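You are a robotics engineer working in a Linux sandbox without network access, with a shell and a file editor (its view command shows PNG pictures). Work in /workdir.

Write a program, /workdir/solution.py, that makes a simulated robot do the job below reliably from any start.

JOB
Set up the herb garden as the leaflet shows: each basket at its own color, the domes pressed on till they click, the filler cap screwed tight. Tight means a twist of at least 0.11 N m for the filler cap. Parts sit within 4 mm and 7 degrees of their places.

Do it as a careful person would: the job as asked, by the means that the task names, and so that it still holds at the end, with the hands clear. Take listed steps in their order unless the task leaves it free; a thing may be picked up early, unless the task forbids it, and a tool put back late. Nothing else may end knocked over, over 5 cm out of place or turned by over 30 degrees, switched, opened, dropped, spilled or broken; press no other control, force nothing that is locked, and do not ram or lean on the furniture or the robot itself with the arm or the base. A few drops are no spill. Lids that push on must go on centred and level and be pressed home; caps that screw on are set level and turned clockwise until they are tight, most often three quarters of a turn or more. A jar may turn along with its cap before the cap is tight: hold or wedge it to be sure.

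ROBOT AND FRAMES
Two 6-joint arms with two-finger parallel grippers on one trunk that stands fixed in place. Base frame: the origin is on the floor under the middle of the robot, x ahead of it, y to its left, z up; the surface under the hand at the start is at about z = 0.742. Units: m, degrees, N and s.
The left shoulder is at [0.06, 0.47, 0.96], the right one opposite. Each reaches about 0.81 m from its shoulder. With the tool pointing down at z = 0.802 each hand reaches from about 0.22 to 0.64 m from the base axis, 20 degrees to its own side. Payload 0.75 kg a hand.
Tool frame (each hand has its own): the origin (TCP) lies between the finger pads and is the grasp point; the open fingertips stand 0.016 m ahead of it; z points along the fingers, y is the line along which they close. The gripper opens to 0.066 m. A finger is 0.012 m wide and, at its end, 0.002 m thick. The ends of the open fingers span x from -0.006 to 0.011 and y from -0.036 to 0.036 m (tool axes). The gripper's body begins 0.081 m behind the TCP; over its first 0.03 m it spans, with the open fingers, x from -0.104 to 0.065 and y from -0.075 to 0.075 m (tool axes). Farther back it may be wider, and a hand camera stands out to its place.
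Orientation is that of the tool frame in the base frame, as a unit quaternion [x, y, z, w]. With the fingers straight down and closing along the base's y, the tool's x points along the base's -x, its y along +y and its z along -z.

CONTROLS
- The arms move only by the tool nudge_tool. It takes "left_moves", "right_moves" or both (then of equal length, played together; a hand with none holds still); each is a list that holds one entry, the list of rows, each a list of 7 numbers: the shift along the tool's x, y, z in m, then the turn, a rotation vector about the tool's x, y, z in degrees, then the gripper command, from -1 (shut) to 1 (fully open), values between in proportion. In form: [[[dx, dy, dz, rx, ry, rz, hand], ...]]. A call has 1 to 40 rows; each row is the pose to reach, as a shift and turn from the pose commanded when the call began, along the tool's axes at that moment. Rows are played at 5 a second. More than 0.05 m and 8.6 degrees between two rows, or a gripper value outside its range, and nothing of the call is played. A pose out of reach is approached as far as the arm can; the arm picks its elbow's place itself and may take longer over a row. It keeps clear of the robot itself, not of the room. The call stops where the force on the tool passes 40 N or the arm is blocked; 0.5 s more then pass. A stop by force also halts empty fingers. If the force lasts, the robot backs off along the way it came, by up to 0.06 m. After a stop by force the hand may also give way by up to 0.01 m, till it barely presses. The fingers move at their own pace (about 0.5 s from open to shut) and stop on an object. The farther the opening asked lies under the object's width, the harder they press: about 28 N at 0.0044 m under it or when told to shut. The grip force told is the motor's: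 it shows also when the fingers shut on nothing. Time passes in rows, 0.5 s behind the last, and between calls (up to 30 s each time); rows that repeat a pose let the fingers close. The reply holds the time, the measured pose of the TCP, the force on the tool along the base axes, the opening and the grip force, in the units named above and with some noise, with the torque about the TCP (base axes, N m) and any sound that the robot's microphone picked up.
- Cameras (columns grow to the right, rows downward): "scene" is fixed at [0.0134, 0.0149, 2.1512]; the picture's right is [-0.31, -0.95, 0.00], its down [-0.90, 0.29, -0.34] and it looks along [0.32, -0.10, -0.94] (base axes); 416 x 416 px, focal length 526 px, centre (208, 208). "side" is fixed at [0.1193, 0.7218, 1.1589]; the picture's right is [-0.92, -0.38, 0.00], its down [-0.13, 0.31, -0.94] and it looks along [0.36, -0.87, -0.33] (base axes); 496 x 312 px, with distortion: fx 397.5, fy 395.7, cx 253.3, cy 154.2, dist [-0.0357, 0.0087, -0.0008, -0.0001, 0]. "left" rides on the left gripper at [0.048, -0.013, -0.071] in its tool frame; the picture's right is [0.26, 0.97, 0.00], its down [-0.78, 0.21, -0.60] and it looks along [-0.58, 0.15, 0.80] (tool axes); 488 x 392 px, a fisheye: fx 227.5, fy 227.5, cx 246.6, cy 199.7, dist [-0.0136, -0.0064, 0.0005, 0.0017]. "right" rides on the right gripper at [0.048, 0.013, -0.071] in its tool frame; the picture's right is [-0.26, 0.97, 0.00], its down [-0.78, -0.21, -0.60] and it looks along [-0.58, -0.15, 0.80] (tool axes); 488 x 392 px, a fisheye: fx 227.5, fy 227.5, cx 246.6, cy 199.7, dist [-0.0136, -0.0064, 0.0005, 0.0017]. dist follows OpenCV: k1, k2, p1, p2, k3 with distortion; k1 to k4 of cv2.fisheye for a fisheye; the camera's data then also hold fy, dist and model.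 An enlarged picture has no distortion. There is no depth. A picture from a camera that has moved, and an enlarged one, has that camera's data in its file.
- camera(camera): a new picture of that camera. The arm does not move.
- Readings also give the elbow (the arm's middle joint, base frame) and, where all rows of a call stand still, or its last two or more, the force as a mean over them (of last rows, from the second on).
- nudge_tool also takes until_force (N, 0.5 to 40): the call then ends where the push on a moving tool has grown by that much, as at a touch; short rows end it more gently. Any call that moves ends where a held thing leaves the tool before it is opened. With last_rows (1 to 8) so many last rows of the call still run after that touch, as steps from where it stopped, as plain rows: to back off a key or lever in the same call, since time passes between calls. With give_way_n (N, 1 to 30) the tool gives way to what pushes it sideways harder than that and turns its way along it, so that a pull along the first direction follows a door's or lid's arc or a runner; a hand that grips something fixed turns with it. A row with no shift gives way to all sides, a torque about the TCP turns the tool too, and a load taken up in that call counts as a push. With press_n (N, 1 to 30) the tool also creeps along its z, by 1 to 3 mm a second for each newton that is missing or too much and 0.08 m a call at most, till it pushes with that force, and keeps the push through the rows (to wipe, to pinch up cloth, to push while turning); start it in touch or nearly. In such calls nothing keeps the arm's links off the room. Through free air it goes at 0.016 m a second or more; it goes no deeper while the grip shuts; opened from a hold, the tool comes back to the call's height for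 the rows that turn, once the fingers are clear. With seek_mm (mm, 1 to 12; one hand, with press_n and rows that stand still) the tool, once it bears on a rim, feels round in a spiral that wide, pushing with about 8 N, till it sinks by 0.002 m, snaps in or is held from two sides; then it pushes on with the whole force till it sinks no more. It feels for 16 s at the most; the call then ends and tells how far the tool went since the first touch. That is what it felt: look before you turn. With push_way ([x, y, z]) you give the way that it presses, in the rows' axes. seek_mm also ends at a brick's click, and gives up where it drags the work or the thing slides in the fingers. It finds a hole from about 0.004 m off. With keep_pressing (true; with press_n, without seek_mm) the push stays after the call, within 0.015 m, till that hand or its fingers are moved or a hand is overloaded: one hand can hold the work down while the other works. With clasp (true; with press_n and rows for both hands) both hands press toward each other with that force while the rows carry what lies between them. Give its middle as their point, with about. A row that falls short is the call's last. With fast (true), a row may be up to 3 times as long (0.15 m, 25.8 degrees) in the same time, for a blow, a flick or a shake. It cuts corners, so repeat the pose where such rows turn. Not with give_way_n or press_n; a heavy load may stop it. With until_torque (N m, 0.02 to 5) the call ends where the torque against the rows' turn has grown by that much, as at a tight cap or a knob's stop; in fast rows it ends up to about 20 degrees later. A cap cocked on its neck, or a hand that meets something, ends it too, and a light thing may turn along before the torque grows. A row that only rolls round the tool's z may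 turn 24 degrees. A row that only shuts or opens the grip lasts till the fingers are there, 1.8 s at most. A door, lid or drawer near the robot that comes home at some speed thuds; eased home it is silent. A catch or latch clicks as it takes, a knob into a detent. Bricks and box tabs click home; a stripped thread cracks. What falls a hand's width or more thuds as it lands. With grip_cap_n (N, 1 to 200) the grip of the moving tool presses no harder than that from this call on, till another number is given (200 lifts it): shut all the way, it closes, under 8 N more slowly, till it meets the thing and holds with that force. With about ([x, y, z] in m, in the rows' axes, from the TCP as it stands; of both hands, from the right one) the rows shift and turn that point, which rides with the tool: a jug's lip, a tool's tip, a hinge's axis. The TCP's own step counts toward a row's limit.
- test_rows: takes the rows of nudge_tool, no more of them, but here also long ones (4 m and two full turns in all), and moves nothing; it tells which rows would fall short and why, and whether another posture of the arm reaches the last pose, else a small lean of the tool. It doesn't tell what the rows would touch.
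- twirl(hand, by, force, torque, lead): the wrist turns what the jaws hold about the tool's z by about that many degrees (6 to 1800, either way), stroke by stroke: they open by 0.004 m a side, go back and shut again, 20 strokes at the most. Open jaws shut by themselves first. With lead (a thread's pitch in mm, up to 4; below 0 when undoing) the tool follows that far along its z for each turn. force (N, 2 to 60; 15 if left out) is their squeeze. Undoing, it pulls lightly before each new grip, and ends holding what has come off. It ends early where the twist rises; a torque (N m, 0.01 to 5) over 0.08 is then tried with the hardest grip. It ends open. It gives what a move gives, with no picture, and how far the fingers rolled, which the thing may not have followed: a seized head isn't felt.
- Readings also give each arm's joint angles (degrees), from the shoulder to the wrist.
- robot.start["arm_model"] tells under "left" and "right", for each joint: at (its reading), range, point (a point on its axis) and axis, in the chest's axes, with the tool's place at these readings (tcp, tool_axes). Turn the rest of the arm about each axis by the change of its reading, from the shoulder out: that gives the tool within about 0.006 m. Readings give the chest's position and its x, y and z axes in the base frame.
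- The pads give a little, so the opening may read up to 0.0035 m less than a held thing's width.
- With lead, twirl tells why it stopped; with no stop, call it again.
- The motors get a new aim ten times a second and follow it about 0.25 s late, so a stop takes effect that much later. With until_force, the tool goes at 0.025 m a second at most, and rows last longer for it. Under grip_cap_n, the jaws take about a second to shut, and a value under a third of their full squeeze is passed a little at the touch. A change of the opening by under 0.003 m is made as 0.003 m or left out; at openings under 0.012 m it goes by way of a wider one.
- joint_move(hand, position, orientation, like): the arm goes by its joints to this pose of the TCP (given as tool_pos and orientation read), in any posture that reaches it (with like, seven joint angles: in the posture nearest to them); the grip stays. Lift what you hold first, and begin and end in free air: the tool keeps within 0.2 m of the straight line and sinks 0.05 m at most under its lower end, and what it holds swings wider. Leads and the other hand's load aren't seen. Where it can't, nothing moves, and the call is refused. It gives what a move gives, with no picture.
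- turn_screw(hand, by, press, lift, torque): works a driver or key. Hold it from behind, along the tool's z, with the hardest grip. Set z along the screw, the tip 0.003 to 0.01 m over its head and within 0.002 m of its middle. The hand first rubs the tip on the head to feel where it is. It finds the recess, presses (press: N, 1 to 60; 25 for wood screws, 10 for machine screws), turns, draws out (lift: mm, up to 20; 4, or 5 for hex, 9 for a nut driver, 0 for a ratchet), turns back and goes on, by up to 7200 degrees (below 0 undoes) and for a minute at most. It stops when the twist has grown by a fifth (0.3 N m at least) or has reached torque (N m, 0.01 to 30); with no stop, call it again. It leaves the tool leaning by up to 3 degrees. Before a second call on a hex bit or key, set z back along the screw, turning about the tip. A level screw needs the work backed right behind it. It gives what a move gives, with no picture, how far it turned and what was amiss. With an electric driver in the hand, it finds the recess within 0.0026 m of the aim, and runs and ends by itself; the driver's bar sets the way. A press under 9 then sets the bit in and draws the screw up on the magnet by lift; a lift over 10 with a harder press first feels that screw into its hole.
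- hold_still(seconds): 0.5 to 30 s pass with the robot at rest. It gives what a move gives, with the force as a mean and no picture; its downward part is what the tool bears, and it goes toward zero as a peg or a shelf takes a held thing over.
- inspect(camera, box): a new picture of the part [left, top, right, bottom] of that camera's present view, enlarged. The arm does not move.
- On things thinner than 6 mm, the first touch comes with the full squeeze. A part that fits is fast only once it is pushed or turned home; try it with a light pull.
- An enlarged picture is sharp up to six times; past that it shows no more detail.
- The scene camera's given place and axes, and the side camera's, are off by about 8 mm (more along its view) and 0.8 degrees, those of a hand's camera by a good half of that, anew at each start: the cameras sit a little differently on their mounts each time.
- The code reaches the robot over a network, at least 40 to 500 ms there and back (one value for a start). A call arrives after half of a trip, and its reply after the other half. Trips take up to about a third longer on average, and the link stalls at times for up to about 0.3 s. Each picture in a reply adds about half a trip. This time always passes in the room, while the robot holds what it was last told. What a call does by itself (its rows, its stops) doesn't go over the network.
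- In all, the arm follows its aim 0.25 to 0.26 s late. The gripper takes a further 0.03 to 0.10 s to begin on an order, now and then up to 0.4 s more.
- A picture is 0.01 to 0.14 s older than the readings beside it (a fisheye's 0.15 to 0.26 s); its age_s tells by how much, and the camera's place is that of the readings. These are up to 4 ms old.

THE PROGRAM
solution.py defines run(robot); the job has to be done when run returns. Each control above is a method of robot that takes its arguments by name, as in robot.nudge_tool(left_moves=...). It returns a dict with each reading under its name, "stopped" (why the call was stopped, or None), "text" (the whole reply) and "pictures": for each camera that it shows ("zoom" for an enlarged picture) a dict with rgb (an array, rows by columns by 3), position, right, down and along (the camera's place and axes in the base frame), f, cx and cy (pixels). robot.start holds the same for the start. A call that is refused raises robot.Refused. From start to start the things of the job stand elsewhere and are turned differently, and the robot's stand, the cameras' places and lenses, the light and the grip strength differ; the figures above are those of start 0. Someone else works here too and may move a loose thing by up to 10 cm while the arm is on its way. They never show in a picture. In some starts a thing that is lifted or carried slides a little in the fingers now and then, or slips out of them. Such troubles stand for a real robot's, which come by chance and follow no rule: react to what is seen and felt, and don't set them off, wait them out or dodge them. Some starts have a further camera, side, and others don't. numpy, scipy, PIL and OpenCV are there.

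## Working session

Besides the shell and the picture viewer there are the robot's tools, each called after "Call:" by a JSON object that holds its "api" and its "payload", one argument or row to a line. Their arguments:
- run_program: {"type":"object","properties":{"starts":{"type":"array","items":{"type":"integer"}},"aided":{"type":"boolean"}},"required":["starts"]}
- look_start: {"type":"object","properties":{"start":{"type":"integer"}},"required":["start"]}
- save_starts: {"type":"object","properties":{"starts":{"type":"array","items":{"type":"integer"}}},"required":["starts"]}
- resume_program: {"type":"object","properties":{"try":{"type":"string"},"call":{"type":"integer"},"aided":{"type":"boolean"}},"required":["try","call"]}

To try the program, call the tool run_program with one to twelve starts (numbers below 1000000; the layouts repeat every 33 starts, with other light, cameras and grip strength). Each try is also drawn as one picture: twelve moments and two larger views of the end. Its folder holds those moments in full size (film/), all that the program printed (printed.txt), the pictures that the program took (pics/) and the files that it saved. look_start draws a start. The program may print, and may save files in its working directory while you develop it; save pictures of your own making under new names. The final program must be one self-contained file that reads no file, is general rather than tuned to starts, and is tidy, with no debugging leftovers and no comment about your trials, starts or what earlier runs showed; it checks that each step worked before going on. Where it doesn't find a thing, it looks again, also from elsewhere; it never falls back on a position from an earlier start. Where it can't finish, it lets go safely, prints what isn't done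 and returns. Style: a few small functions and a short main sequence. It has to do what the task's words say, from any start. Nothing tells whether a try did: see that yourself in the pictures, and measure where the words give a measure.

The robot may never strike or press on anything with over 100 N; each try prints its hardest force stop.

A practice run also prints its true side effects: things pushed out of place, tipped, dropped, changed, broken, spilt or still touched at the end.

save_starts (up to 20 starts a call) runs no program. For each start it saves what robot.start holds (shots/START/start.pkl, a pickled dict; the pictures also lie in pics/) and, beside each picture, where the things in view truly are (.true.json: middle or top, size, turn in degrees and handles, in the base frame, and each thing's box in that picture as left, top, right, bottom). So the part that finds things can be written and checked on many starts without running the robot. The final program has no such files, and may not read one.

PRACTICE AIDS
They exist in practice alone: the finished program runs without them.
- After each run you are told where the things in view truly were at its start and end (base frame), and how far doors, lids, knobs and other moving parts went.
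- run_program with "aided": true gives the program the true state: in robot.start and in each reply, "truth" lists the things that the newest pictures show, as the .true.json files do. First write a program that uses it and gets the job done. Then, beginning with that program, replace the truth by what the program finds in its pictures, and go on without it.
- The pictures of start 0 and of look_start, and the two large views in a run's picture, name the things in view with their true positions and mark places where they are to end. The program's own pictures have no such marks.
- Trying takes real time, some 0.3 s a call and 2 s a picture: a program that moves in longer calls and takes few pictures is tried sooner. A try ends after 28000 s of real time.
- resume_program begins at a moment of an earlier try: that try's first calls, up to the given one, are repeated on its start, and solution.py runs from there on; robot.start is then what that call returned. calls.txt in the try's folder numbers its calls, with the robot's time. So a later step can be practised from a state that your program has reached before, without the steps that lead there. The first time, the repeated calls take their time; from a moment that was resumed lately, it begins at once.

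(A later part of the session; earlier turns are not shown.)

```bash
cd /workdir && cat src/j_bench.py src/g_belief.py
```

```text
# ---------------------------------------------------------------- the work place

BASKETS = ('blue', 'green', 'orange', 'purple', 'yellow')


class Bench:
    """The arms, the cameras and all that is known of the things on the table."""

    def __init__(self, robot):
        self.link, self.belief = link, belief = Link(robot), Belief()
        self.table = Frame(belief, None, pose(0.742 * Z), spread((0, 0, 8), (0.1, 0.1, 0)))
        self.scene = Camera(link, 'scene', belief, None, View(robot.start['pictures']['scene'], None).given,
                            spread((6, 6, 12), 0.6))
        self.arms = [Arm(link, name, belief) for name in ('left', 'right')]
        self.parts, self.top, self.clutter = [], np.zeros(CELLS, np.uint8), np.zeros(CELLS, bool)
        self.leaflet, self.tank = self.add('leaflet', LEAFLET, 'white'), self.add('tank', TANK, 'white')
        self.deck, self.lamp = self.add('deck', DECK, 'dark'), self.add('lamp', LAMP, 'white')
        self.post = self.add('post', POST, 'grey')
        self.baskets = {colour: self.add(colour + ' basket', BASKET, colour) for colour in BASKETS}
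        self.cap, self.pump = self.add('filler cap', CAP, 'blue'), self.add('pump', PUMP, 'dark')
        self.sponges = [self.add('sponge', SPONGE, 'brown') for _ in HOLES]
        self.domes = [self.add('dome', DOME, 'clear') for _ in HOLES]
        for arm in self.arms:
            view, fingers = View(robot.start['pictures'][arm.name], arm.camera), finger_shape(round(arm.width / MM))
            self.accept(Fit(view, arm.tool, lambda T: fingers.edges, inv(arm.mount), self.doubt(view, arm.tool)))

    def add(self, name, kind, colour):
        self.parts.append(Part(self.belief, name, kind, colour))
        return self.parts[-1]

    def other(self, arm):
        return self.arms[1 - self.arms.index(arm)]

    def known(self, *but):
        return [part for part in self.parts if part.located and part not in but]

    def squash(self, part):
        """How a soft part is pressed flat by the fingers that hold it."""
        for arm in self.arms:
            if arm.load is part and part.kind.soft:
                across, share = part.local[1, :3], np.clip(1 - (arm.width + 0.7 * MM) / arm.hold.width, 0, 0.25)
                return pose(turn=np.eye(3) - share * np.outer(across, across))
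        return pose()

    def edges(self, view, part, T):
        """The edge points of a part that can be seen when T is its pose in the camera."""
        shape, T = part.kind.shape, T @ self.squash(part)
        eye = np.linalg.inv(T)[:3, 3]
        edges = shape.seen_from(eye)
        edges = edges[view.shows(view.project(apply(T, edges[:, :3])))]
        screens = [(other.kind.shape, inv(other.T) @ view.T @ T, -0.3 * MM) for other in self.known(part)]
        screens += [(shape, pose(), -0.15 * MM), (view.camera.fingers, view.camera.local @ view.aim @ T, 0.8 * MM)]
        screens += [(gripper_shape(round(arm.width / MM)), inv(arm.tool.T) @ view.T @ T, MM)
                    for arm in self.arms if arm.camera is not view.camera]
        for screen, U, margin in screens:
            edges = edges[~screen.hides(apply(U, edges[:, :3]), apply(U, eye), margin)]
        return turned(self.squash(part), edges)

    def doubt(self, view, frame):
        """Covariance of a frame's pose in the camera."""
        H = frame.slope_in(view.camera)
        return H @ self.belief.cov @ H.T + spread(0.3, 0.2)

    def fit(self, view, part):
        return Fit(view, part, lambda T: self.edges(view, part, T), inv(view.T) @ part.T, self.doubt(view, part))

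    def accept(self, fit, least=0.55):
        if fit.share > least:
            step = twist(inv(fit.frame.T) @ fit.view.T @ fit.T)
            trust = np.linalg.inv(np.eye(6) + fit.info @ slack(fit.T, fit.middle))
            self.belief.update(fit.frame.slope_in(fit.view.camera), trust @ fit.info, trust @ (fit.pull + fit.info @ step))
        return fit.share > least

    def observe(self, view, part):
        """Follows a part in a picture. Where its outline fits poorly, it may have slid in the fingers or,
        which takes more to believe, been knocked."""
        fit, sure = self.fit(view, part), 0.6 if part.colour == 'clear' and part.parent is self.table else 0.71
        held = part.parent is view.camera.parent
        if fit.count > 25 and fit.share < (0.96 if held else 0.87):
            other = wide_fit(view, part, lambda T: self.edges(view, part, T), self.doubt(view, part) + part.jolt(), 10)
            margin = 0.03 + (0 if held else 3 * np.exp(-2 * max(other.merit, -3)))
            if other.count > 25 and other.share > sure and other.merit > fit.merit + margin:
                part.loosen(part.jolt())
                fit = other
        jump = np.linalg.norm(apply(view.T @ fit.T, fit.middle) - apply(part.T, fit.middle))
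        return self.accept(fit, min(0.55 + 0.05 * jump / MM, sure)) and fit.count >= 20

    def orient(self, view, parts):
        """Finds a group of parts all at once, where the group's pose in the camera is far from sure."""
        def edges_at(T):
            return np.vstack([turned(U, self.edges(view, part, T @ U)) for part, U in layout])
        layout, cov = [(part, inv(parts[0].T) @ part.T) for part in parts], self.belief.cov.copy()
        found = self.accept(wide_fit(view, parts[0], edges_at, self.doubt(view, parts[0]), 40), 0.6)
        self.belief.cov += 0.03 * (cov - self.belief.cov)
        return found

    def find(self, views, parts, wary=True):
        """Looks all over the table for those of the parts that are missing, in the pictures of one camera.
        A wary search takes only what shows plainly."""
        def trial(score, T):
            part.attach(self.table, (4, 4, 0.1), (0.1, 0.1, 5), self.table.T @ T)
            fit = self.fit(max(views, key=lambda view: view.margin(apply(part.T, part.kind.shape.corners()))), part)
            surprise = part.surprise(wary) + 0.3 * covers(self.clutter, part.middle)
            return (fit.share > 0.5) * (score + fit.share - surprise), score, T, fit
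        chart, fits = TableMap(views, self), []
        for part in [part for part in parts if not part.located]:
            trials = [trial(*candidate) for candidate in chart.candidates(part)[:6]]
            worth, score, T, fit = max(trials, key=itemgetter(0), default=(0,) * 4)
            if trials and fit.share < 0.85 and not part.kind.round:
                trials += [trial(score - 0.15, pose(T[:3, 3]) @ U @ pose(turn=T[:3, :3])) for U in turns(18)]
                worth, score, T, fit = max(trials, key=itemgetter(0))
            part.forget()
            if worth > 0.9 and fit.share > 0.62 * wary:
                part.attach(self.table, 0, 0, fit.view.T @ fit.T)
                fits.append((fit, T))
        for fit, T in fits:
            fit.frame.attach(self.table, (100, 100, 0.1), (0.1, 0.1, 20), self.table.T @ T)
            self.accept(fit, 0)

    def overview(self):
        """Enlarged pictures of the whole table from the scene camera."""
        whole = self.scene.shoot()
        ground = whole.pixels([(x, y, 0.74) for x in np.linspace(0.25, 0.7, 5) for y in np.linspace(-0.6, 0.45, 10)])
        middles = np.unique(np.clip(np.round(4 * ground / whole.size), 1, 3), axis=0) * whole.size / 4
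        return [self.scene.zoom(middle, whole.size[0] / 4) for middle in middles]

    def map_table(self, views):
        """Notes where things show that are not of the kit, and the rest of the table's top."""
        chart = TableMap(views, self)
        self.clutter = chart.seen & ~chart.bare & ~ndimage.binary_dilation(chart.shadows(self.things()), iterations=5)
        self.top = chart.top * ~ndimage.binary_opening(self.clutter, np.ones((9, 9)))

    def room(self, points, things):
        """How far points are from the table, the robot's base plate and these shapes at their poses."""
        gaps = np.minimum(points[..., 2] - self.table.T[2, 3], BASE_PLATE.distance(points) - 0.005)
        low, high = points.reshape(-1, 3).min(0) - 0.03, points.reshape(-1, 3).max(0) + 0.03
        for shape, T in things:
            corners = apply(T, shape.corners())
            if (corners.max(0) > low).all() and (corners.min(0) < high).all():
                gaps = np.minimum(gaps, shape.distance(apply(inv(T), points)))
        return gaps

    def things(self, *but):
        return [(part.kind.shape, part.T) for part in self.known(*but) if part.parent not in but]

    def hand_room(self, tools, width, things):
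        """Room around the gripper at these poses; more is asked for the farther from the fingertips."""
        dots = gripper_dots(width)
        return (self.room(spread_out(tools, dots), things) - 0.04 * (TIP[2] - dots[:, 2])).min(-1)


def slack(T, middle):
    """What a single picture cannot tell of a part whose pose in the camera is T, about the middle of what it shows."""
    sight = apply(T, middle)
    far, A = np.linalg.norm(sight), carry(pose(middle, T[:3, :3].T @ rot(cross(Z, unit(sight)))))
    return A @ spread((0.1 + 0.4 * far, 0.1 + 0.4 * far, 2 * far + 6 * far ** 2), (1.2 * far, 1.2 * far, 0.2 * far)) @ A.T


def turned(T, edges):
    return np.column_stack([apply(T, edges[:, :3]), edges[:, 3:6] @ T[:3, :3].T, edges[:, 6:9] @ T[:3, :3].T, edges[:, 9]])


def spread_out(poses, points):
    return points @ poses[..., :3, :3].swapaxes(-1, -2) + poses[..., None, :3, 3]


# ---------------------------------------------------------------- where things are

class Belief:
    """Kalman filter over the poses of the parts, the cameras' mounts and the arms' errors."""

    def __init__(self):
        self.frames, self.cov = [], np.zeros((0, 0))

    def enter(self, frame):
        self.frames.append(frame)
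        self.cov = np.pad(self.cov, (0, 6))
        return slice(len(self.cov) - 6, len(self.cov))

    def update(self, H, info, pull):
        gain = self.cov @ H.T @ np.linalg.inv(np.eye(len(H)) + info @ H @ self.cov @ H.T)
        self.cov -= gain @ info @ H @ self.cov
        self.cov = (self.cov + self.cov.T) / 2
        step = gain @ pull
        for frame in self.frames:
            frame.shift(step[frame.slot])


class Frame:
    """An uncertain pose within a parent frame."""

    def __init__(self, belief, parent, local, cov):
        self.belief, self.slot = belief, belief.enter(self)
        self.put(parent, local, cov)

    def put(self, parent, local, cov, keep=0.0):
        """Sets the pose anew, keeping only a share of what was known of it."""
        self.parent, self.local = parent, local
        self.belief.cov[self.slot] *= keep
        self.belief.cov[:, self.slot] *= keep
        self.loosen((1 - keep ** 2) * cov)

    def loosen(self, cov):
        self.belief.cov[self.slot, self.slot] += cov

    def shift(self, step):
        self.local = moved(self.local, step)

    @property
    def T(self):
        return self.parent.T @ self.local if self.parent else self.local

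    def motion(self):
        return carry(self.T)

    def slope(self):
        """How the frame moves in the base frame with each unknown of the filter."""
        H = self.parent.slope() if self.parent else np.zeros((6, len(self.belief.cov)))
        H[:, self.slot] = self.motion()
        return H

    def slope_in(self, other):
        """The same as seen from another frame, along this frame's own axes."""
        return carry(inv(self.T)) @ (self.slope() - other.slope())


class Joints(Frame):
    """The tool's pose from the shoulder. Its unknowns are the joints' zero errors, which leave the TCP
    in place at the home posture."""

    HOME = joints_for(pose((0.13, 0, -0.17), Y * np.pi))

    def __init__(self, belief, shoulder):
        super().__init__(belief, shoulder, pose(), np.diag(np.radians([0.9, 0.4, 0.4, 2.4, 2.4, 3.2]) ** 2))
        self.read, self.zero = self.HOME, np.zeros(6)
        self.shift(0)

    def shift(self, step):
        self.zero = self.zero + step
        self.origin = pose((chain(self.HOME) - chain(self.HOME + self.zero))[6, :3, 3])
        self.local = self.origin @ chain(self.read + self.zero)[6]

    def motion(self):
        J = jacobian(chain(self.read + self.zero))
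        J[:3] -= jacobian(chain(self.HOME + self.zero))[:3]
        return carry(pose(self.T[:3, 3])) @ J


def level(T, mm, degrees):
    """A spread given along the base's axes, in the axes of the pose T."""
    A = carry(pose(turn=T[:3, :3].T))
    return A @ spread(mm, degrees) @ A.T


class Part(Frame):
    """A thing of the kit. It has no parent while it is not known where it is. tried lists the grips used on it,
    missed the poses at which it was sought in vain."""

    def __init__(self, belief, name, kind, colour):
        self.name, self.kind, self.colour = name, kind, colour
        self.tried, self.missed, self.lost_at = [], [], None
        super().__init__(belief, None, pose(), spread(0, 0))

    @property
    def located(self):
        return self.parent.located if isinstance(self.parent, Part) else self.parent is not None

    @property
    def middle(self):
        return apply(self.T, self.kind.middle)

    @property
    def toppled(self):
        return self.T[2, :3] @ self.kind.rests[0][2, :3] < 0.9

    def loosen(self, cov):
        free = np.r_[np.ones(5), not self.kind.round]
        super().loosen(cov * free * free[:, None])

    def attach(self, parent, mm, degrees, T=None):
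        T = self.T if T is None else T
        self.put(parent, inv(parent.T) @ T, level(T, mm, degrees))

    def forget(self):
        self.put(None, pose(), spread(0, 0))

    def lose(self):
        self.lost_at = self.middle if self.located else self.lost_at
        self.forget()

    def surprise(self, wary):
        """How much speaks against the part being found at its present pose."""
        again = sum(np.linalg.norm((T - self.T)[:3, 3]) < 0.015 and T[2, :3] @ self.T[2, :3] > 0.9 for T in self.missed)
        far = 0.25 if self.lost_at is None else min(0.1 + np.linalg.norm(self.middle - self.lost_at), 0.4)
        return wary * far + 0.1 * self.toppled + 0.2 * min(again, 2)

    def jolt(self):
        """How the part may move unnoticed: by sliding on the table, in the fingers or in its seat."""
        if not self.parent.parent:
            return level(self.T, (5, 5, 0.2), (0.2, 0.2, 4))
        if isinstance(self.parent, Part):
            return spread((1.5, 1.5, 3), 3)
        A = carry(inv(self.local) @ pose(TIP))
        return A @ spread((3, 0.5, 4), (4, 12, 4)) @ A.T + level(self.T, (0, 0, 3.5), 0)

    def slide(self, mm, degrees):
        """Allows for the part having slid on what it stands on."""
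        self.loosen(level(self.T, (mm, mm, 0), (0, 0, degrees)))


class Trouble(Exception):
    """A step did not go as planned."""


MISHAPS = Trouble, ValueError, IndexError, cv2.error  # the sums may fail on a picture that shows nothing of use


class Link:
    """Calls the robot's controls and counts the clicks that it hears."""

    def __init__(self, robot):
        self.robot, self.start, self.clicks = robot, robot.start, 0

    def call(self, control, **arguments):
        try:
            reply = getattr(self.robot, control)(**arguments)
        except self.robot.Refused as refusal:
            raise Trouble(refusal) from refusal
        self.clicks += any(sound in reply['text'] for sound in ('click', 'snap'))
        return reply


class Camera(Frame):
    def __init__(self, link, name, belief, parent, local, cov):
        super().__init__(belief, parent, local, cov)
        self.link, self.name, self.fingers = link, name, Shape()

    def shoot(self):
        self.whole = View(self.link.call('camera', camera=self.name)['pictures'][self.name], self)
        return self.whole

    def zoom(self, middle, half):
        """An enlarged picture of a square of the last whole one."""
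        size = self.whole.size
        half = np.clip(half, size[0] / 12, size.min() / 2)
        middle = np.clip(middle, half, size - half)
        reply = self.link.call('inspect', camera=self.name, box=np.r_[middle - half, middle + half].astype(int).tolist())
        return View(reply['pictures']['zoom'], self, self.whole)
```

```bash
cd /workdir && cat src/k_plan.py src/l_look.py src/m_handle.py src/y_main.py
```

```text
# ---------------------------------------------------------------- choosing grips and ways

def strain(arm, tools):
    """How awkward these tool poses are for the arm; infinite where it cannot work there."""
    waist, shoulder, elbow, forearm, wrist, roll = np.moveaxis(arm.aim(tools), -1, 0) / DEG
    able = ((np.abs(waist) < 120) & (shoulder < 69.7) & (elbow > 25) & (elbow < 165) & (np.abs(forearm) < 140)
            & (wrist > 18) & (wrist < 120) & (np.abs(roll) < 163))
    cost = ((np.maximum(60 - elbow, 0) / 12) ** 2 + (np.maximum(40 - wrist, 0) / 15) ** 2
            + (np.maximum(shoulder - 63, 0) / 3) ** 2 + (forearm / 100) ** 2 + (roll / 200) ** 2)
    return np.where(able, cost, np.inf)


def hold_costs(bench, tools, rise):
    """Cost for each arm of working at these tool poses and of rising from them."""
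    tilt = np.arccos(np.clip(-tools[..., 2, 2], -1, 1)) / DEG
    sight = np.arccos(np.clip(-tools[..., 2, :3] @ (-0.58, 0, 0.8), -1, 1)) / DEG
    cost = 6 * np.tanh((tilt / 50) ** 2) + (np.maximum(sight - 65, 0) / 12) ** 2
    return np.array([cost + (strain(arm, tools) + strain(arm, raised(tools, rise))) / 2 for arm in bench.arms])


def options(bench, part, T, rise, grips=None, obstacles=()):
    """Tool poses, by grip and turn, for the part at the pose T, and their costs for each arm."""
    grips = grips or part.kind.grips
    tools = T @ part.kind.alike @ np.array([grip.T for grip in grips])[:, None]
    costs, things = hold_costs(bench, tools, rise), bench.things(part) + list(obstacles)
    for i, grip in enumerate(grips):
        able = np.isfinite(costs[:, i]).any(0)
        if able.any():
            room = bench.hand_room(tools[i, able], grip.width + SPARE, things)
            costs[:, i, able] += np.where(room > -4 * MM, 4 * np.exp(-room.clip(-4 * MM) / (3 * MM)), np.inf)
            costs[:, i] += grip.cost + part.tried.count(grip)
    return tools, costs


def cheapest(costs):
    return np.unravel_index(costs.argmin(), costs.shape)


def stopovers(bench, part):
    """Poses where the part could be put down for a new grip: on the table, the deck also on the tank's rim."""
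    inside = cv2.erode(bench.top * ~bench.clutter, np.ones((21, 21)))
    poses = [T @ part.kind.rests[0] for T in turns(1 if part.kind.round else 16)]
    places = np.array([pose((x, y, 0)) for x in np.arange(0.24, 0.62, 0.025) for y in np.arange(-0.5, 0.45, 0.025)])
    poses = (places[:, None] @ poses).reshape(-1, 4, 4)
    poses = list(bench.table.T @ poses[covers(inside, spread_out(poses, 0.8 * part.kind.shape.dots[::13])).all(1)])
    if part is bench.deck:
        poses += [bench.tank.T @ pose((x * MM, 0, RIM * MM), turn * DEG * Z)
                  for x in range(-105, 106, 15) for turn in (-30, -15, 0, 15, 30) if abs(x) > 15]
    return np.array(poses)


def overhang(part):
    """How far a part has to be drawn out from under the robot's base plate before it can be lifted."""
    return max(BASE_PLATE.corners()[:, 0].max() + 0.012 - apply(part.T, part.kind.shape.corners())[:, 0].min(), 0)


def plan(bench, part, goal):
    """Arm, grip and the tool's pose on the part for taking it, and a stopover if that grip cannot bring it to its goal."""
    tools, taking = options(bench, part, part.T, 0.03)
    taking = np.maximum(taking, hold_costs(bench, pose(overhang(part) * X) @ tools, 0.03))
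    leaving = options(bench, part, goal, part.kind.depth + 0.01)[1].min(2)
    costs, stop = taking + leaving[..., None], None
    if costs.min() > 9:
        poses = stopovers(bench, part)
        holds = part.kind.alike[::3 if part.kind.round else 1] @ np.array([grip.T for grip in part.kind.grips])[:, None]
        between = np.array([hold_costs(bench, poses[:, None] @ hold, 0.03).min(2) for hold in holds]).transpose(2, 1, 0)
        rough = (taking.min(2) + between).min((1, 2)) + (between + leaving).min((1, 2))
        free = (poses[i] for i in np.argsort(rough) if rough[i] + 5 < costs.min() and has_room(bench, part, poses[i]))
        for T in islice(free, 12 if part.kind.round else 60):
            between = options(bench, part, T, 0.03)[1].min(2)
            total = taking + between[..., None] + (between + leaving).min() + 5
            if total.min() < costs.min():
                costs, stop = total, T
    if np.isinf(costs.min()):
        part.missed.append(part.T)
        raise Trouble('no grip reaches both the part and its place')
    arm, grip, turn = cheapest(costs)
    return bench.arms[arm], part.kind.grips[grip], inv(part.T) @ tools[grip, turn], stop


def free_place(bench, arm):
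    """A pose on the table at which the arm can put down what it holds, within easy reach."""
    part, index = arm.load, bench.arms.index(arm)
    poses = stopovers(bench, part)
    costs = hold_costs(bench, poses[:, None] @ part.kind.alike @ arm.hold.T, 0.03)[index].min(1)
    costs += 50 * np.maximum(np.linalg.norm((poses - arm.foot)[:, :2, 3], axis=1) - 0.45, 0)
    for T in poses[np.argsort(costs)[:np.isfinite(costs).sum()]]:
        if has_room(bench, part, T) and np.isfinite(options(bench, part, T, 0.03, arm.holds())[1][index].min()):
            return T
    raise Trouble('there is no place to put it down')


def has_room(bench, part, T):
    shape, things = part.kind.shape, bench.things(part) + [(BASE_PLATE, pose(-0.05 * Z))]
    if T[2, 3] > bench.table.T[2, 3] + 0.05:
        return True
    return all(min(other.distance(apply(inv(U) @ T, shape.dots)).min(), shape.distance(apply(inv(T) @ U, other.dots)).min())
               > 0.012 for other, U in things)


def way_room(bench, arm, path):
    tools, things = np.array([arm.reached(q) for q in path]), bench.things(arm.load)
    room = bench.hand_room(tools, max(arm.width, arm.opening), things)
    if arm.load:
        room = np.minimum(room, bench.room(spread_out(tools @ arm.load.local, arm.load.kind.shape.dots), things).min(1))
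    return room


def finely(path):
    """A path of joint readings in small steps, without its first point."""
    return np.vstack([np.linspace(a, b, int(np.abs(a - b).max() / (2 * DEG) + 1.999))[1:] for a, b in zip(path, path[1:])])


def travel(bench, arm, goal):
    """Takes the tool through free air to a pose: up, across and down, and slowly where room is short."""
    start, best = arm.tool.T, (np.inf, None)
    for height, span in product((0, 0.03, 0.06, 0.1, 0.15, 0.2), (0.588, 0.5, 0.42)):
        up, down = [arm.ascent(T, max(start[2, 3], goal[2, 3]) + height - T[2, 3], span) for T in (start, goal)]
        path = finely(np.vstack([up, down[::-1]]))
        if len(path) == 0:
            return
        room, places = way_room(bench, arm, np.vstack([up[0], path])), np.array([arm.reached(q) for q in path])
        ends = [gap + 0.5 * np.linalg.norm((places - T)[:, :2, 3], axis=1) - 2 * MM
                for gap, T in ((room[0], start), (room[-1], goal))]
        lack = (np.minimum(np.min(ends, 0), 0.025) - room[1:]).max() + 4 * max(min(room[0], room[-1], 3 * MM) - room.min(), 0)
        best = min(best, (lack, path), key=itemgetter(0))
        if lack < 0:
            break
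    if best[0] > 0.02:
        raise Trouble('there is no free way')
    arm.follow(best[1], 1 if best[0] < 0 else 0.4)


def parked(arm):
    return np.linalg.norm((arm.tool.T - arm.home)[:3, 3]) < 0.03


def call_up(bench, arm):
    """Clears the way for this arm."""
    for other in bench.arms:
        if other is not arm and not parked(other):
            travel(bench, other, other.home)


# ---------------------------------------------------------------- looking around

def views(bench, arm, spots):
    """Pictures with a target before the fingers, from those spots that the arm can get to. A spot is the target,
    the heading from the way out from the shoulder, the tool's tilt and its distance."""
    if not any(other.load for other in bench.arms):
        call_up(bench, arm)
    for target, heading, tilt, distance in spots:
        out = target - arm.foot[:3, 3]
        T = pose(target, Z * (np.arctan2(out[1], out[0]) + arm.side * heading * DEG)) @ pose(turn=Y * (180 - tilt) * DEG)
        T = arm.lifted(T @ pose(distance * np.array([0.2, 0, -1])), 0, 0.56)
        if within_limits(arm.aim(T), 3 * DEG) and bench.hand_room(T, OPEN, bench.things()) > 0.02:
            arm.opening = OPEN
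            travel(bench, arm, T)
            yield arm.shoot()


def calibrate(bench, arm):
    """Learns the arm's errors from views of the parts in several postures."""
    parts, oriented = bench.known(bench.leaflet), False
    if not parts:
        raise Trouble('the scene camera does not show the parts')
    far = parts[0].T[:3, 3]
    near = np.array([0.38, 0.3 * arm.side, far[2]])
    for view in views(bench, arm, ((far, 0, 0, 0.24), (near, 0, 0, 0.2), (near, 70, -15, 0.16), (far, 50, 20, 0.2),
                                   (far, -30, 25, 0.18))):
        oriented = oriented or bench.orient(view, parts)
        for part in bench.known():
            if oriented and np.linalg.norm((part.T - view.T)[:3, 3]) < 0.42:
                bench.observe(view, part)
    if not oriented:
        raise Trouble(f'the {arm.name} camera does not show the parts')


def nearest_arm(bench, point):
    return min(bench.arms, key=lambda arm: np.linalg.norm(point - arm.foot[:3, 3]))


def table_views(bench, hints):
    """Pictures from the hands' cameras: of these points first, then of the whole table."""
    for point in hints:
        yield from views(bench, nearest_arm(bench, point), [(point, 0, 20, 0.08), (point, 0, 35, 0.16)])
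    places = ((0.3, 0.58), (0.55, 0.55), (0.6, 0.25), (0.45, 0.05), (0.24, 0.15), (0.26, 0.35))
    for posture, arm in product(((0, -10, 0.24), (60, -25, 0.16)), bench.arms[::-1]):
        yield from views(bench, arm, [(np.array([x, y * arm.side, bench.table.T[2, 3]]), *posture) for x, y in places])


def sweep(bench, parts):
    """Looks over the table till all of these parts are found: warily, and then once more."""
    for wary in (True, False):
        pictures = table_views(bench, [part.lost_at for part in parts if part.lost_at is not None])
        while (missing := [part for part in parts if not part.located]) and (view := next(pictures, None)):
            bench.find([view], missing, wary)
    if missing:
        raise Trouble('no camera shows the ' + ' or the '.join(part.name for part in missing))


def look_around(bench):
    for arm in bench.arms:
        arm.reset()
        arm.rise(max(1.03 - arm.tool.T[2, 3], 0.01))
    call_up(bench, None)
    overview = bench.overview()
    bench.find(overview, bench.parts)
    bench.find(overview, [bench.leaflet], wary=False)
    for arm in bench.arms:
        calibrate(bench, arm)
    call_up(bench, None)
    bench.find(overview, bench.parts)
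    sweep(bench, [part for part in bench.parts if part is not bench.leaflet])
    bench.map_table(overview)


def seen_in(bench, view, parts):
    return [part for part in dict.fromkeys(parts) if bench.observe(view, part)]


def look(bench, arm, *parts):
    """Takes a picture with the hand's camera; returns those of the parts that it finds there."""
    return seen_in(bench, arm.shoot(), parts)


def look_on(bench, arm, target, radius):
    """Sets the free hand to watch a place from the side."""
    for view in islice(views(bench, arm, [(target, heading, 60, 0.32) for heading in (-45, -25, 0)]), 1):
        arm.gaze = view.around(target, radius)


def garden(bench):
    """The tank and all that is built on it."""
    parts = [bench.tank]
    for holder in parts:
        parts += [part for part in bench.parts if part.parent is holder]
    return parts


def from_above(bench, part, radius):
    """An enlarged picture of what lies around the part, with both arms out of the way."""
    call_up(bench, None)
    return bench.scene.zoom(*bench.scene.shoot().around(part.middle, radius))


def find_garden(bench):
    """Makes sure of where the garden stands; it may have been pushed."""
    view, parts = from_above(bench, bench.tank, 0.3), garden(bench)
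    if not seen_in(bench, view, [part for part in parts if part in (bench.tank, bench.deck)]):
        bench.tank.slide(50, 15)
        if not bench.orient(view, parts):
            raise Trouble('the tank does not show')


def shows(bench, part):
    """Looks at a part from several sides and tells whether it is there."""
    pictures = views(bench, nearest_arm(bench, part.middle), [(part.middle, heading, 35, 0.09) for heading in (-35, 0, 35)])
    seen = [part in seen_in(bench, view, garden(bench) + [part]) for view in pictures]
    return 2 * sum(seen) > len(seen)


def label_colours(bench):
    """The colours of the deck's labels, hole by hole."""
    def hue(logs):
        return unit(logs - logs.mean(-1, keepdims=True))
    view = from_above(bench, bench.deck, 0.2)
    bench.observe(view, bench.deck)
    spots = np.array([[(x + u, v, DECK_TOP) for u in range(-18, 19, 2) for v in range(-49, -39)] for x, _ in HOLES])
    labels = hue(np.log(view.sample(view.pixels(apply(bench.deck.T, spots * MM))).mean(1) + 8))
    baskets = hue(np.array([(COLOURS[name][0], 0, COLOURS[name][1]) for name in bench.baskets]))
    return [list(bench.baskets)[k] for k in linear_sum_assignment(labels @ baskets.T, maximize=True)[1]]


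# ---------------------------------------------------------------- taking and placing

class Seat:
    """Where a part belongs: a place on a holder, give or take some mm. The part is let go so far above it,
    and maybe fastened."""

    def __init__(self, holder, place, within=3.5, above=0, fasten=None):
        self.holder, self.local, self.fasten = holder, pose(np.array(place) * MM), fasten
        self.within, self.above = within * MM, above * MM

    @property
    def T(self):
        return self.holder.T @ self.local

    def holds(self, part):
        T = max(inv(self.T) @ part.T @ part.kind.alike, key=np.trace)
        gap = apply(T, part.kind.middle) - part.kind.middle
        angle = np.linalg.norm(rotvec(T)[:2 if part.kind.round else 3])
        return (part.parent is self.holder and max(np.hypot(*gap[:2]), angle * 33 * MM) < self.within
                and gap[2] < self.within - MM + min(self.above, 2 * MM))

    def settle(self, part):
        """Takes it that the part lies level in its seat, within its play."""
        sideways = part.kind.play / MM / 1.5
        info = np.linalg.inv(spread((sideways, sideways, 0.5), (0.2, 0.2, 1e3 if part.kind.round else 2)))
        step = twist(max(inv(part.T) @ self.T @ part.kind.alike, key=np.trace))
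        part.belief.update(part.slope_in(self.holder), info, info @ step)


def misfit(part, T):
    """How far the part's feet are beside and above their places at the pose T."""
    gaps = apply(part.T, part.kind.feet) - apply(T, part.kind.feet)
    return np.hypot(*gaps.T[:2]).max(), gaps[:, 2].max()


def reach_for(bench, arm, part, hold, width):
    """Brings the open fingers to both sides of a part."""
    def miss():
        return np.abs(apply(inv(arm.tool.T) @ part.T @ hold, TIP) - TIP).max()
    call_up(bench, arm)
    arm.opening = min(width + 3 * SPARE, OPEN)
    travel(bench, arm, arm.above(part.T @ hold, 0.05))
    if not look(bench, arm, part):
        part.missed.append(part.T)
        raise Trouble('it is not where it was')
    arm.opening = min(width + SPARE, OPEN)
    arm.line(raised(part.T @ hold, 0.025))
    for allowed in (1.8, 1.8, 2.5, 3.5):
        arm.line(part.T @ hold, push=0)
        if not look(bench, arm, part) or miss() > 11 * MM:
            break
        if miss() < allowed * MM:
            return
    raise Trouble('it is not between the fingers')


def take(bench, arm, part, grip, hold):
    part.slide(1.5, 1)
    part.tried.append(grip)
    reach_for(bench, arm, part, hold, grip.width)
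    arm.grip(0, part.kind.squeeze)
    if abs(arm.width - grip.width) > 7 * MM:
        raise Trouble('the fingers did not close on it')
    arm.load, arm.hold = part, grip
    part.attach(arm.tool, 1.5, 3)
    if overhang(part):
        arm.line(pose((overhang(part), 0, 4 * MM)) @ arm.tool.T, push=0)
    arm.rise(0.04)
    watch(bench, arm)


def watch(bench, arm):
    """Looks at the garden and at the part in the hand, which may have slid; returns what is seen."""
    if not arm.holding:
        raise Trouble('it slipped out of the hand')
    arm.load.loosen(arm.load.jolt() / 50)
    bench.tank.slide(0.3, 0.1)
    seen, helper = look(bench, arm, arm.load, *garden(bench)), bench.other(arm)
    if helper.gaze:
        seen += seen_in(bench, helper.camera.zoom(*helper.gaze), garden(bench) + [arm.load])
    return set(seen)


def can_hold(bench, arm, poses, spare=0):
    """Whether the hand can have its load at these poses, however that has turned in the fingers, with so many
    degrees and mm to spare."""
    part, tools = arm.load, poses @ inv(arm.load.local)
    turn = min(np.linalg.norm(rotvec(T)) for T in part.local @ part.kind.alike @ arm.hold.T)
    return (turn < 35 * DEG and within_limits(arm.aim(tools), spare * DEG).all()
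            and bench.hand_room(tools, arm.width, bench.things(part)).min() > (spare - 6) * MM)


def lower(bench, arm, poses, push=None):
    """Takes the held part through these poses and tells how far it ends from the last one."""
    if not can_hold(bench, arm, poses):
        raise Trouble('it has shifted too far in the fingers')
    for T in poses @ inv(arm.load.local):
        arm.line(T, push)
    if arm.load not in watch(bench, arm) and arm.load not in watch(bench, arm):
        raise Trouble('it does not show in the hand')
    return misfit(arm.load, poses[-1])


def bring(bench, arm, seat):
    """Carries the part over its seat, turned the way that suits the arm best."""
    part = arm.load
    costs = options(bench, part, seat.T, part.kind.depth + 0.01, [arm.hold])[1][bench.arms.index(arm), 0]
    nominal = inv(part.kind.alike[costs.argmin()] @ arm.hold.T)
    part.attach(arm.tool, 1, 1.5, arm.tool.T @ max(part.local @ part.kind.alike, key=lambda T: (T * nominal).sum()))
    travel(bench, arm, arm.above(seat.T @ inv(part.local), part.kind.depth + 0.025))
    if not watch(bench, arm) > {part} or part.kind.play < MM:
        call_helper(bench, arm, seat)
        if not watch(bench, arm) > {part}:
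            raise Trouble('it or its place does not show')


def call_helper(bench, arm, seat):
    kind, helper = arm.load.kind, bench.other(arm)
    if not helper.gaze:
        look_on(bench, helper, apply(seat.T, kind.feet.mean(0) + (kind.depth + 0.01) * Z), 0.1)


def swoop(kind, way):
    """Poses from the seat by which a part comes in, leaning, along a way: its low edge catches and guides it."""
    foot, tilt = kind.feet.mean(0), cross(Z, way * kind.lean)
    marks = ((-2.5, 8, 1), (-2.5, 1.2, 1), (3, 0, 1), (3, -3, 0.5)) if tilt.any() else ((0, 4, 0),)
    return np.array([pose(foot + along * MM * way + max(kind.depth + height * MM, -MM) * Z, share * tilt) @ pose(-foot)
                     for along, height, share in marks + ((0, -6, 0),)])


def ways_in(bench, arm, seat):
    """The swoops that the arm can make, the easy ones first, and the way straight down, over and over."""
    kind = arm.load.kind
    out = unit(apply(inv(seat.T), arm.foot[:3, 3]) * (-1, -1, 0))
    swoops = [swoop(kind, apply(T, out if kind.round else -np.sign(out))) for T in turns(4)]
    swoops.sort(key=lambda poses: np.floor(strain(arm, seat.T @ poses @ inv(arm.load.local)).max() / 3))
    while True:
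        yield from (poses for poses in swoops if can_hold(bench, arm, seat.T @ poses, 2))
        yield swoop(kind, 0 * X)


def enter(bench, arm, seat):
    """Lines the part up just over its seat and tries whether it goes in: from each side, in the end also round about."""
    kind = arm.load.kind
    for k, poses in zip(range(14), ways_in(bench, arm, seat)):
        poses = pose(0.2 * kind.play * max(k - 4, 0) * rot(2.4 * k * Z) @ X) @ poses
        for _ in range(3):
            if lower(bench, arm, seat.T @ poses[:1])[0] < kind.play:
                break
        if lower(bench, arm, seat.T @ poses[1:], 0)[1] < 2.7 * MM:
            return
        arm.rise(7 * MM)
        call_helper(bench, arm, seat)
    raise Trouble('it does not go in')


def drop_height(bench, arm, seat):
    """How far above its seat the part is let go: higher than planned, if the fingertips come too near the holder."""
    heights, holder = seat.above * np.linspace(1, 2.2, 12), (seat.holder.kind.shape, seat.holder.T)
    tools = np.array([raised(seat.T, height) for height in heights]) @ inv(arm.load.local)
    return min(heights[bench.hand_room(tools, arm.width + SPARE, [holder]) > 5 * MM], default=heights[-1])


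def sink(bench, arm, seat):
    """Lowers the part home, pushing harder where it sticks; returns how far it has still to drop."""
    for push in (0, 1, 2, 3, 5, 8, 12, None):
        above, fall = misfit(arm.load, seat.T)[1], drop_height(bench, arm, seat)
        if above < fall + 2 * MM:
            return fall
        if push is None:
            raise Trouble('it does not go down')
        lower(bench, arm, raised(seat.T, max(above - 25 * arm.load.kind.play, fall))[None], push)


def release(bench, arm, holder, fall=0):
    """Lets go, draws the hand back and tells whether the part is seen where it was put."""
    arm.grip(arm.width + SPARE)
    if arm.width < min(arm.hold.width, arm.opening - 3 * MM):
        arm.grip(0, arm.load.kind.squeeze)
        raise Trouble('the fingers have no room to open')
    part, arm.load = arm.load, None
    part.attach(holder, (1.5, 1.5, 3), 3, raised(part.T, -fall))
    arm.rise(0.04)
    return part in look(bench, arm, *garden(bench), part)


def lay(bench, arm, T):
    """Brings the held part down to the pose T on the table."""
    part = arm.load
    tools, costs = options(bench, part, T, 0.03, arm.holds())
    tool = tools[cheapest(costs[bench.arms.index(arm)])]
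    travel(bench, arm, arm.above(tool, 0.03))
    watch(bench, arm)
    arm.line(raised(tool, apply(T, part.kind.middle)[2] - apply(tool @ part.local, part.kind.middle)[2] - MM), push=0)


def set_down(bench, arm, T):
    lay(bench, arm, T)
    release(bench, arm, bench.table)


def move(bench, part, seat):
    """Brings a part to its seat, or first to another place on the table where one grip will not do."""
    arm, grip, hold, stopover = plan(bench, part, seat.T)
    take(bench, arm, part, grip, hold)
    if stopover is not None:
        return set_down(bench, arm, stopover)
    bring(bench, arm, seat)
    enter(bench, arm, seat)
    fall = sink(bench, arm, seat)
    if not (release(bench, arm, seat.holder, fall) and seat.holds(part)):
        raise Trouble('it does not show in its place')


def hemmed_in(bench, part):
    """Whether a part will be much harder to reach once the garden before it has grown."""
    grown = [(Shape(box(-150, 150, -55, 55, 0, 100)), bench.tank.T)]
    now, later = (options(bench, part, part.T, 0.03, obstacles=things)[1].min() for things in ([], grown))
    return later > max(now + 3, 12)


def fetch(bench, part):
    """Moves a part to a free place on the table."""
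    tools, costs = options(bench, part, part.T, 0.03)
    a, g, k = cheapest(costs)
    take(bench, bench.arms[a], part, part.kind.grips[g], inv(part.T) @ tools[g, k])
    set_down(bench, bench.arms[a], free_place(bench, bench.arms[a]))
    return True


def free_hands(bench):
    """Puts down what the hands still hold and lifts them clear."""
    for arm in bench.arms:
        if arm.load and not arm.holding:
            arm.load.lose()
            arm.load = None
        if not arm.load and arm.opening == 0:
            arm.grip(arm.width + SPARE)
        if not parked(arm):
            arm.rise(0.03, plumb=arm.load.kind.depth if arm.load else 0)
            arm.reset()
        if arm.load:
            set_down(bench, arm, free_place(bench, arm))


def find_again(bench, part, seat=None):
    """Looks for a part in its seat and on the table."""
    if seat and part.parent is seat.holder and shows(bench, part):
        return
    part.lose()
    find_garden(bench)
    bench.find(bench.overview(), [part])
    if part.located and part.toppled:
        part.lose()  # which end is which shows only from near
    elif seat and part.tried and not part.located:
        part.attach(seat.holder, (1.5, 1.5, 3), 3, seat.T)
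        if not shows(bench, part):
            part.forget()
    sweep(bench, [part])


def too_far(bench, part):
    out = part.middle - nearest_arm(bench, part.middle).foot[:3, 3]
    return np.hypot(*out[:2]) > 0.7 and np.isinf(options(bench, part, part.T, 0.03)[1].min())


def swing(bench, arm, part):
    """The first and the last pose of the post, as this arm holds it out and sweeps the part toward the other arm."""
    out, hub = part.middle - arm.foot[:3, 3], (*arm.foot[:2, 3], bench.table.T[2, 3] + 6 * MM)
    held = pose((np.hypot(*out[:2]) - 0.05) * X, Z * np.pi / 2) @ POST.rests[0]
    return [pose(hub, Z * (np.arctan2(out[1], out[0]) + arm.side * angle * DEG)) @ held for angle in (3.5, -4)]


def rake(bench, part):
    """Brings a part nearer that no hand can reach, by means of the post."""
    if not shows(bench, part):
        part.missed.append(part.T)
        raise Trouble('it is not where it was')
    find_again(bench, bench.post)
    first, last = min((swing(bench, arm, part) for arm in bench.arms),
                      key=lambda poses: sum(options(bench, bench.post, T, 0.05)[1].min() for T in poses))
    arm, grip, hold, stopover = plan(bench, bench.post, first)
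    take(bench, arm, bench.post, grip, hold)
    if stopover is not None:
        return set_down(bench, arm, stopover)
    lay(bench, arm, first)
    arm.line(last @ inv(first) @ arm.tool.T, push=0)
    free_hands(bench)
    find_again(bench, part)


# ---------------------------------------------------------------- the job

def left_to_right(parts):
    return sorted(parts, key=lambda part: -part.T[1, 3])


def steps(bench):
    """Each part with its seat, in the leaflet's order."""
    yield bench.pump, Seat(bench.tank, (*CRADLE, FLOOR))
    on_tank = bench.deck, Seat(bench.tank, (0, 0, RIM - LIP))
    yield on_tank
    yield bench.cap, Seat(bench.deck, (*NECK, NECK_TOP - 3), fasten=screw)
    yield on_tank  # the screwing may have shifted it
    for colour, hole in zip(label_colours(bench), HOLES):
        yield bench.baskets[colour], Seat(bench.deck, (*hole, DECK_TOP - FLANGE))
    baskets = left_to_right(bench.baskets.values())
    for sponge, basket in zip(left_to_right(bench.sponges), baskets):
        yield sponge, Seat(basket, (0, 0, 3), above=9)
    for dome, basket in zip(left_to_right(bench.domes), baskets):
        yield dome, Seat(basket, (0, 0, 39), above=2, fasten=press)
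    yield bench.post, Seat(bench.tank, (*SOCKET, SOCKET_FLOOR + 80), within=5)
    yield bench.lamp, Seat(bench.post, (0, -LAMP_SOCKET[1], 80 - LAMP.depth / MM), within=8)


def install(bench, part, seat):
    if part.parent is bench.table and part not in (bench.post, bench.lamp) and too_far(bench, part):
        rake(bench, part)
    elif not seat.holds(part):
        move(bench, part, seat)
    if not seat.holds(part):
        return False
    if seat.fasten:
        seat.fasten(bench, part, seat)
    elif not seat.above:
        seat.settle(part)
    return True


def attempt(work, bench, part, *seat):
    """Repeats a piece of work till it is done. After a trouble it frees the hands and finds the part again."""
    bench.link.clicks, troubled = 0, False
    for _ in range(9):
        try:
            if troubled:
                free_hands(bench)
                find_again(bench, part, *seat)
                troubled = False
            if work(bench, part, *seat):
                return
        except MISHAPS as trouble:
            print(f'{part.name}: {trouble}')
            troubled = True
    raise Trouble(f'the {part.name} could not be fitted')


def withdraw(bench):
    """Takes the hands away. What they cannot put down is let go in the end."""
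    for count in range(4):
        try:
            free_hands(bench)
            return call_up(bench, None)
        except MISHAPS as trouble:
            print(f'withdrawing: {trouble}')
        for arm in bench.arms:
            arm.load = None if count else arm.load


def run(robot):
    bench = Bench(robot)
    done = {bench.leaflet, bench.tank}
    try:
        look_around(bench)
        for part in bench.known(*done, bench.pump, bench.deck):
            if hemmed_in(bench, part):
                attempt(fetch, bench, part)
        for part, seat in steps(bench):
            done.discard(part)
            attempt(install, bench, part, seat)
            done.add(part)
    except MISHAPS as trouble:
        print(f'Stopped, as {trouble}. Not done:', ', '.join(part.name for part in bench.parts if part not in done))
    withdraw(bench)
```

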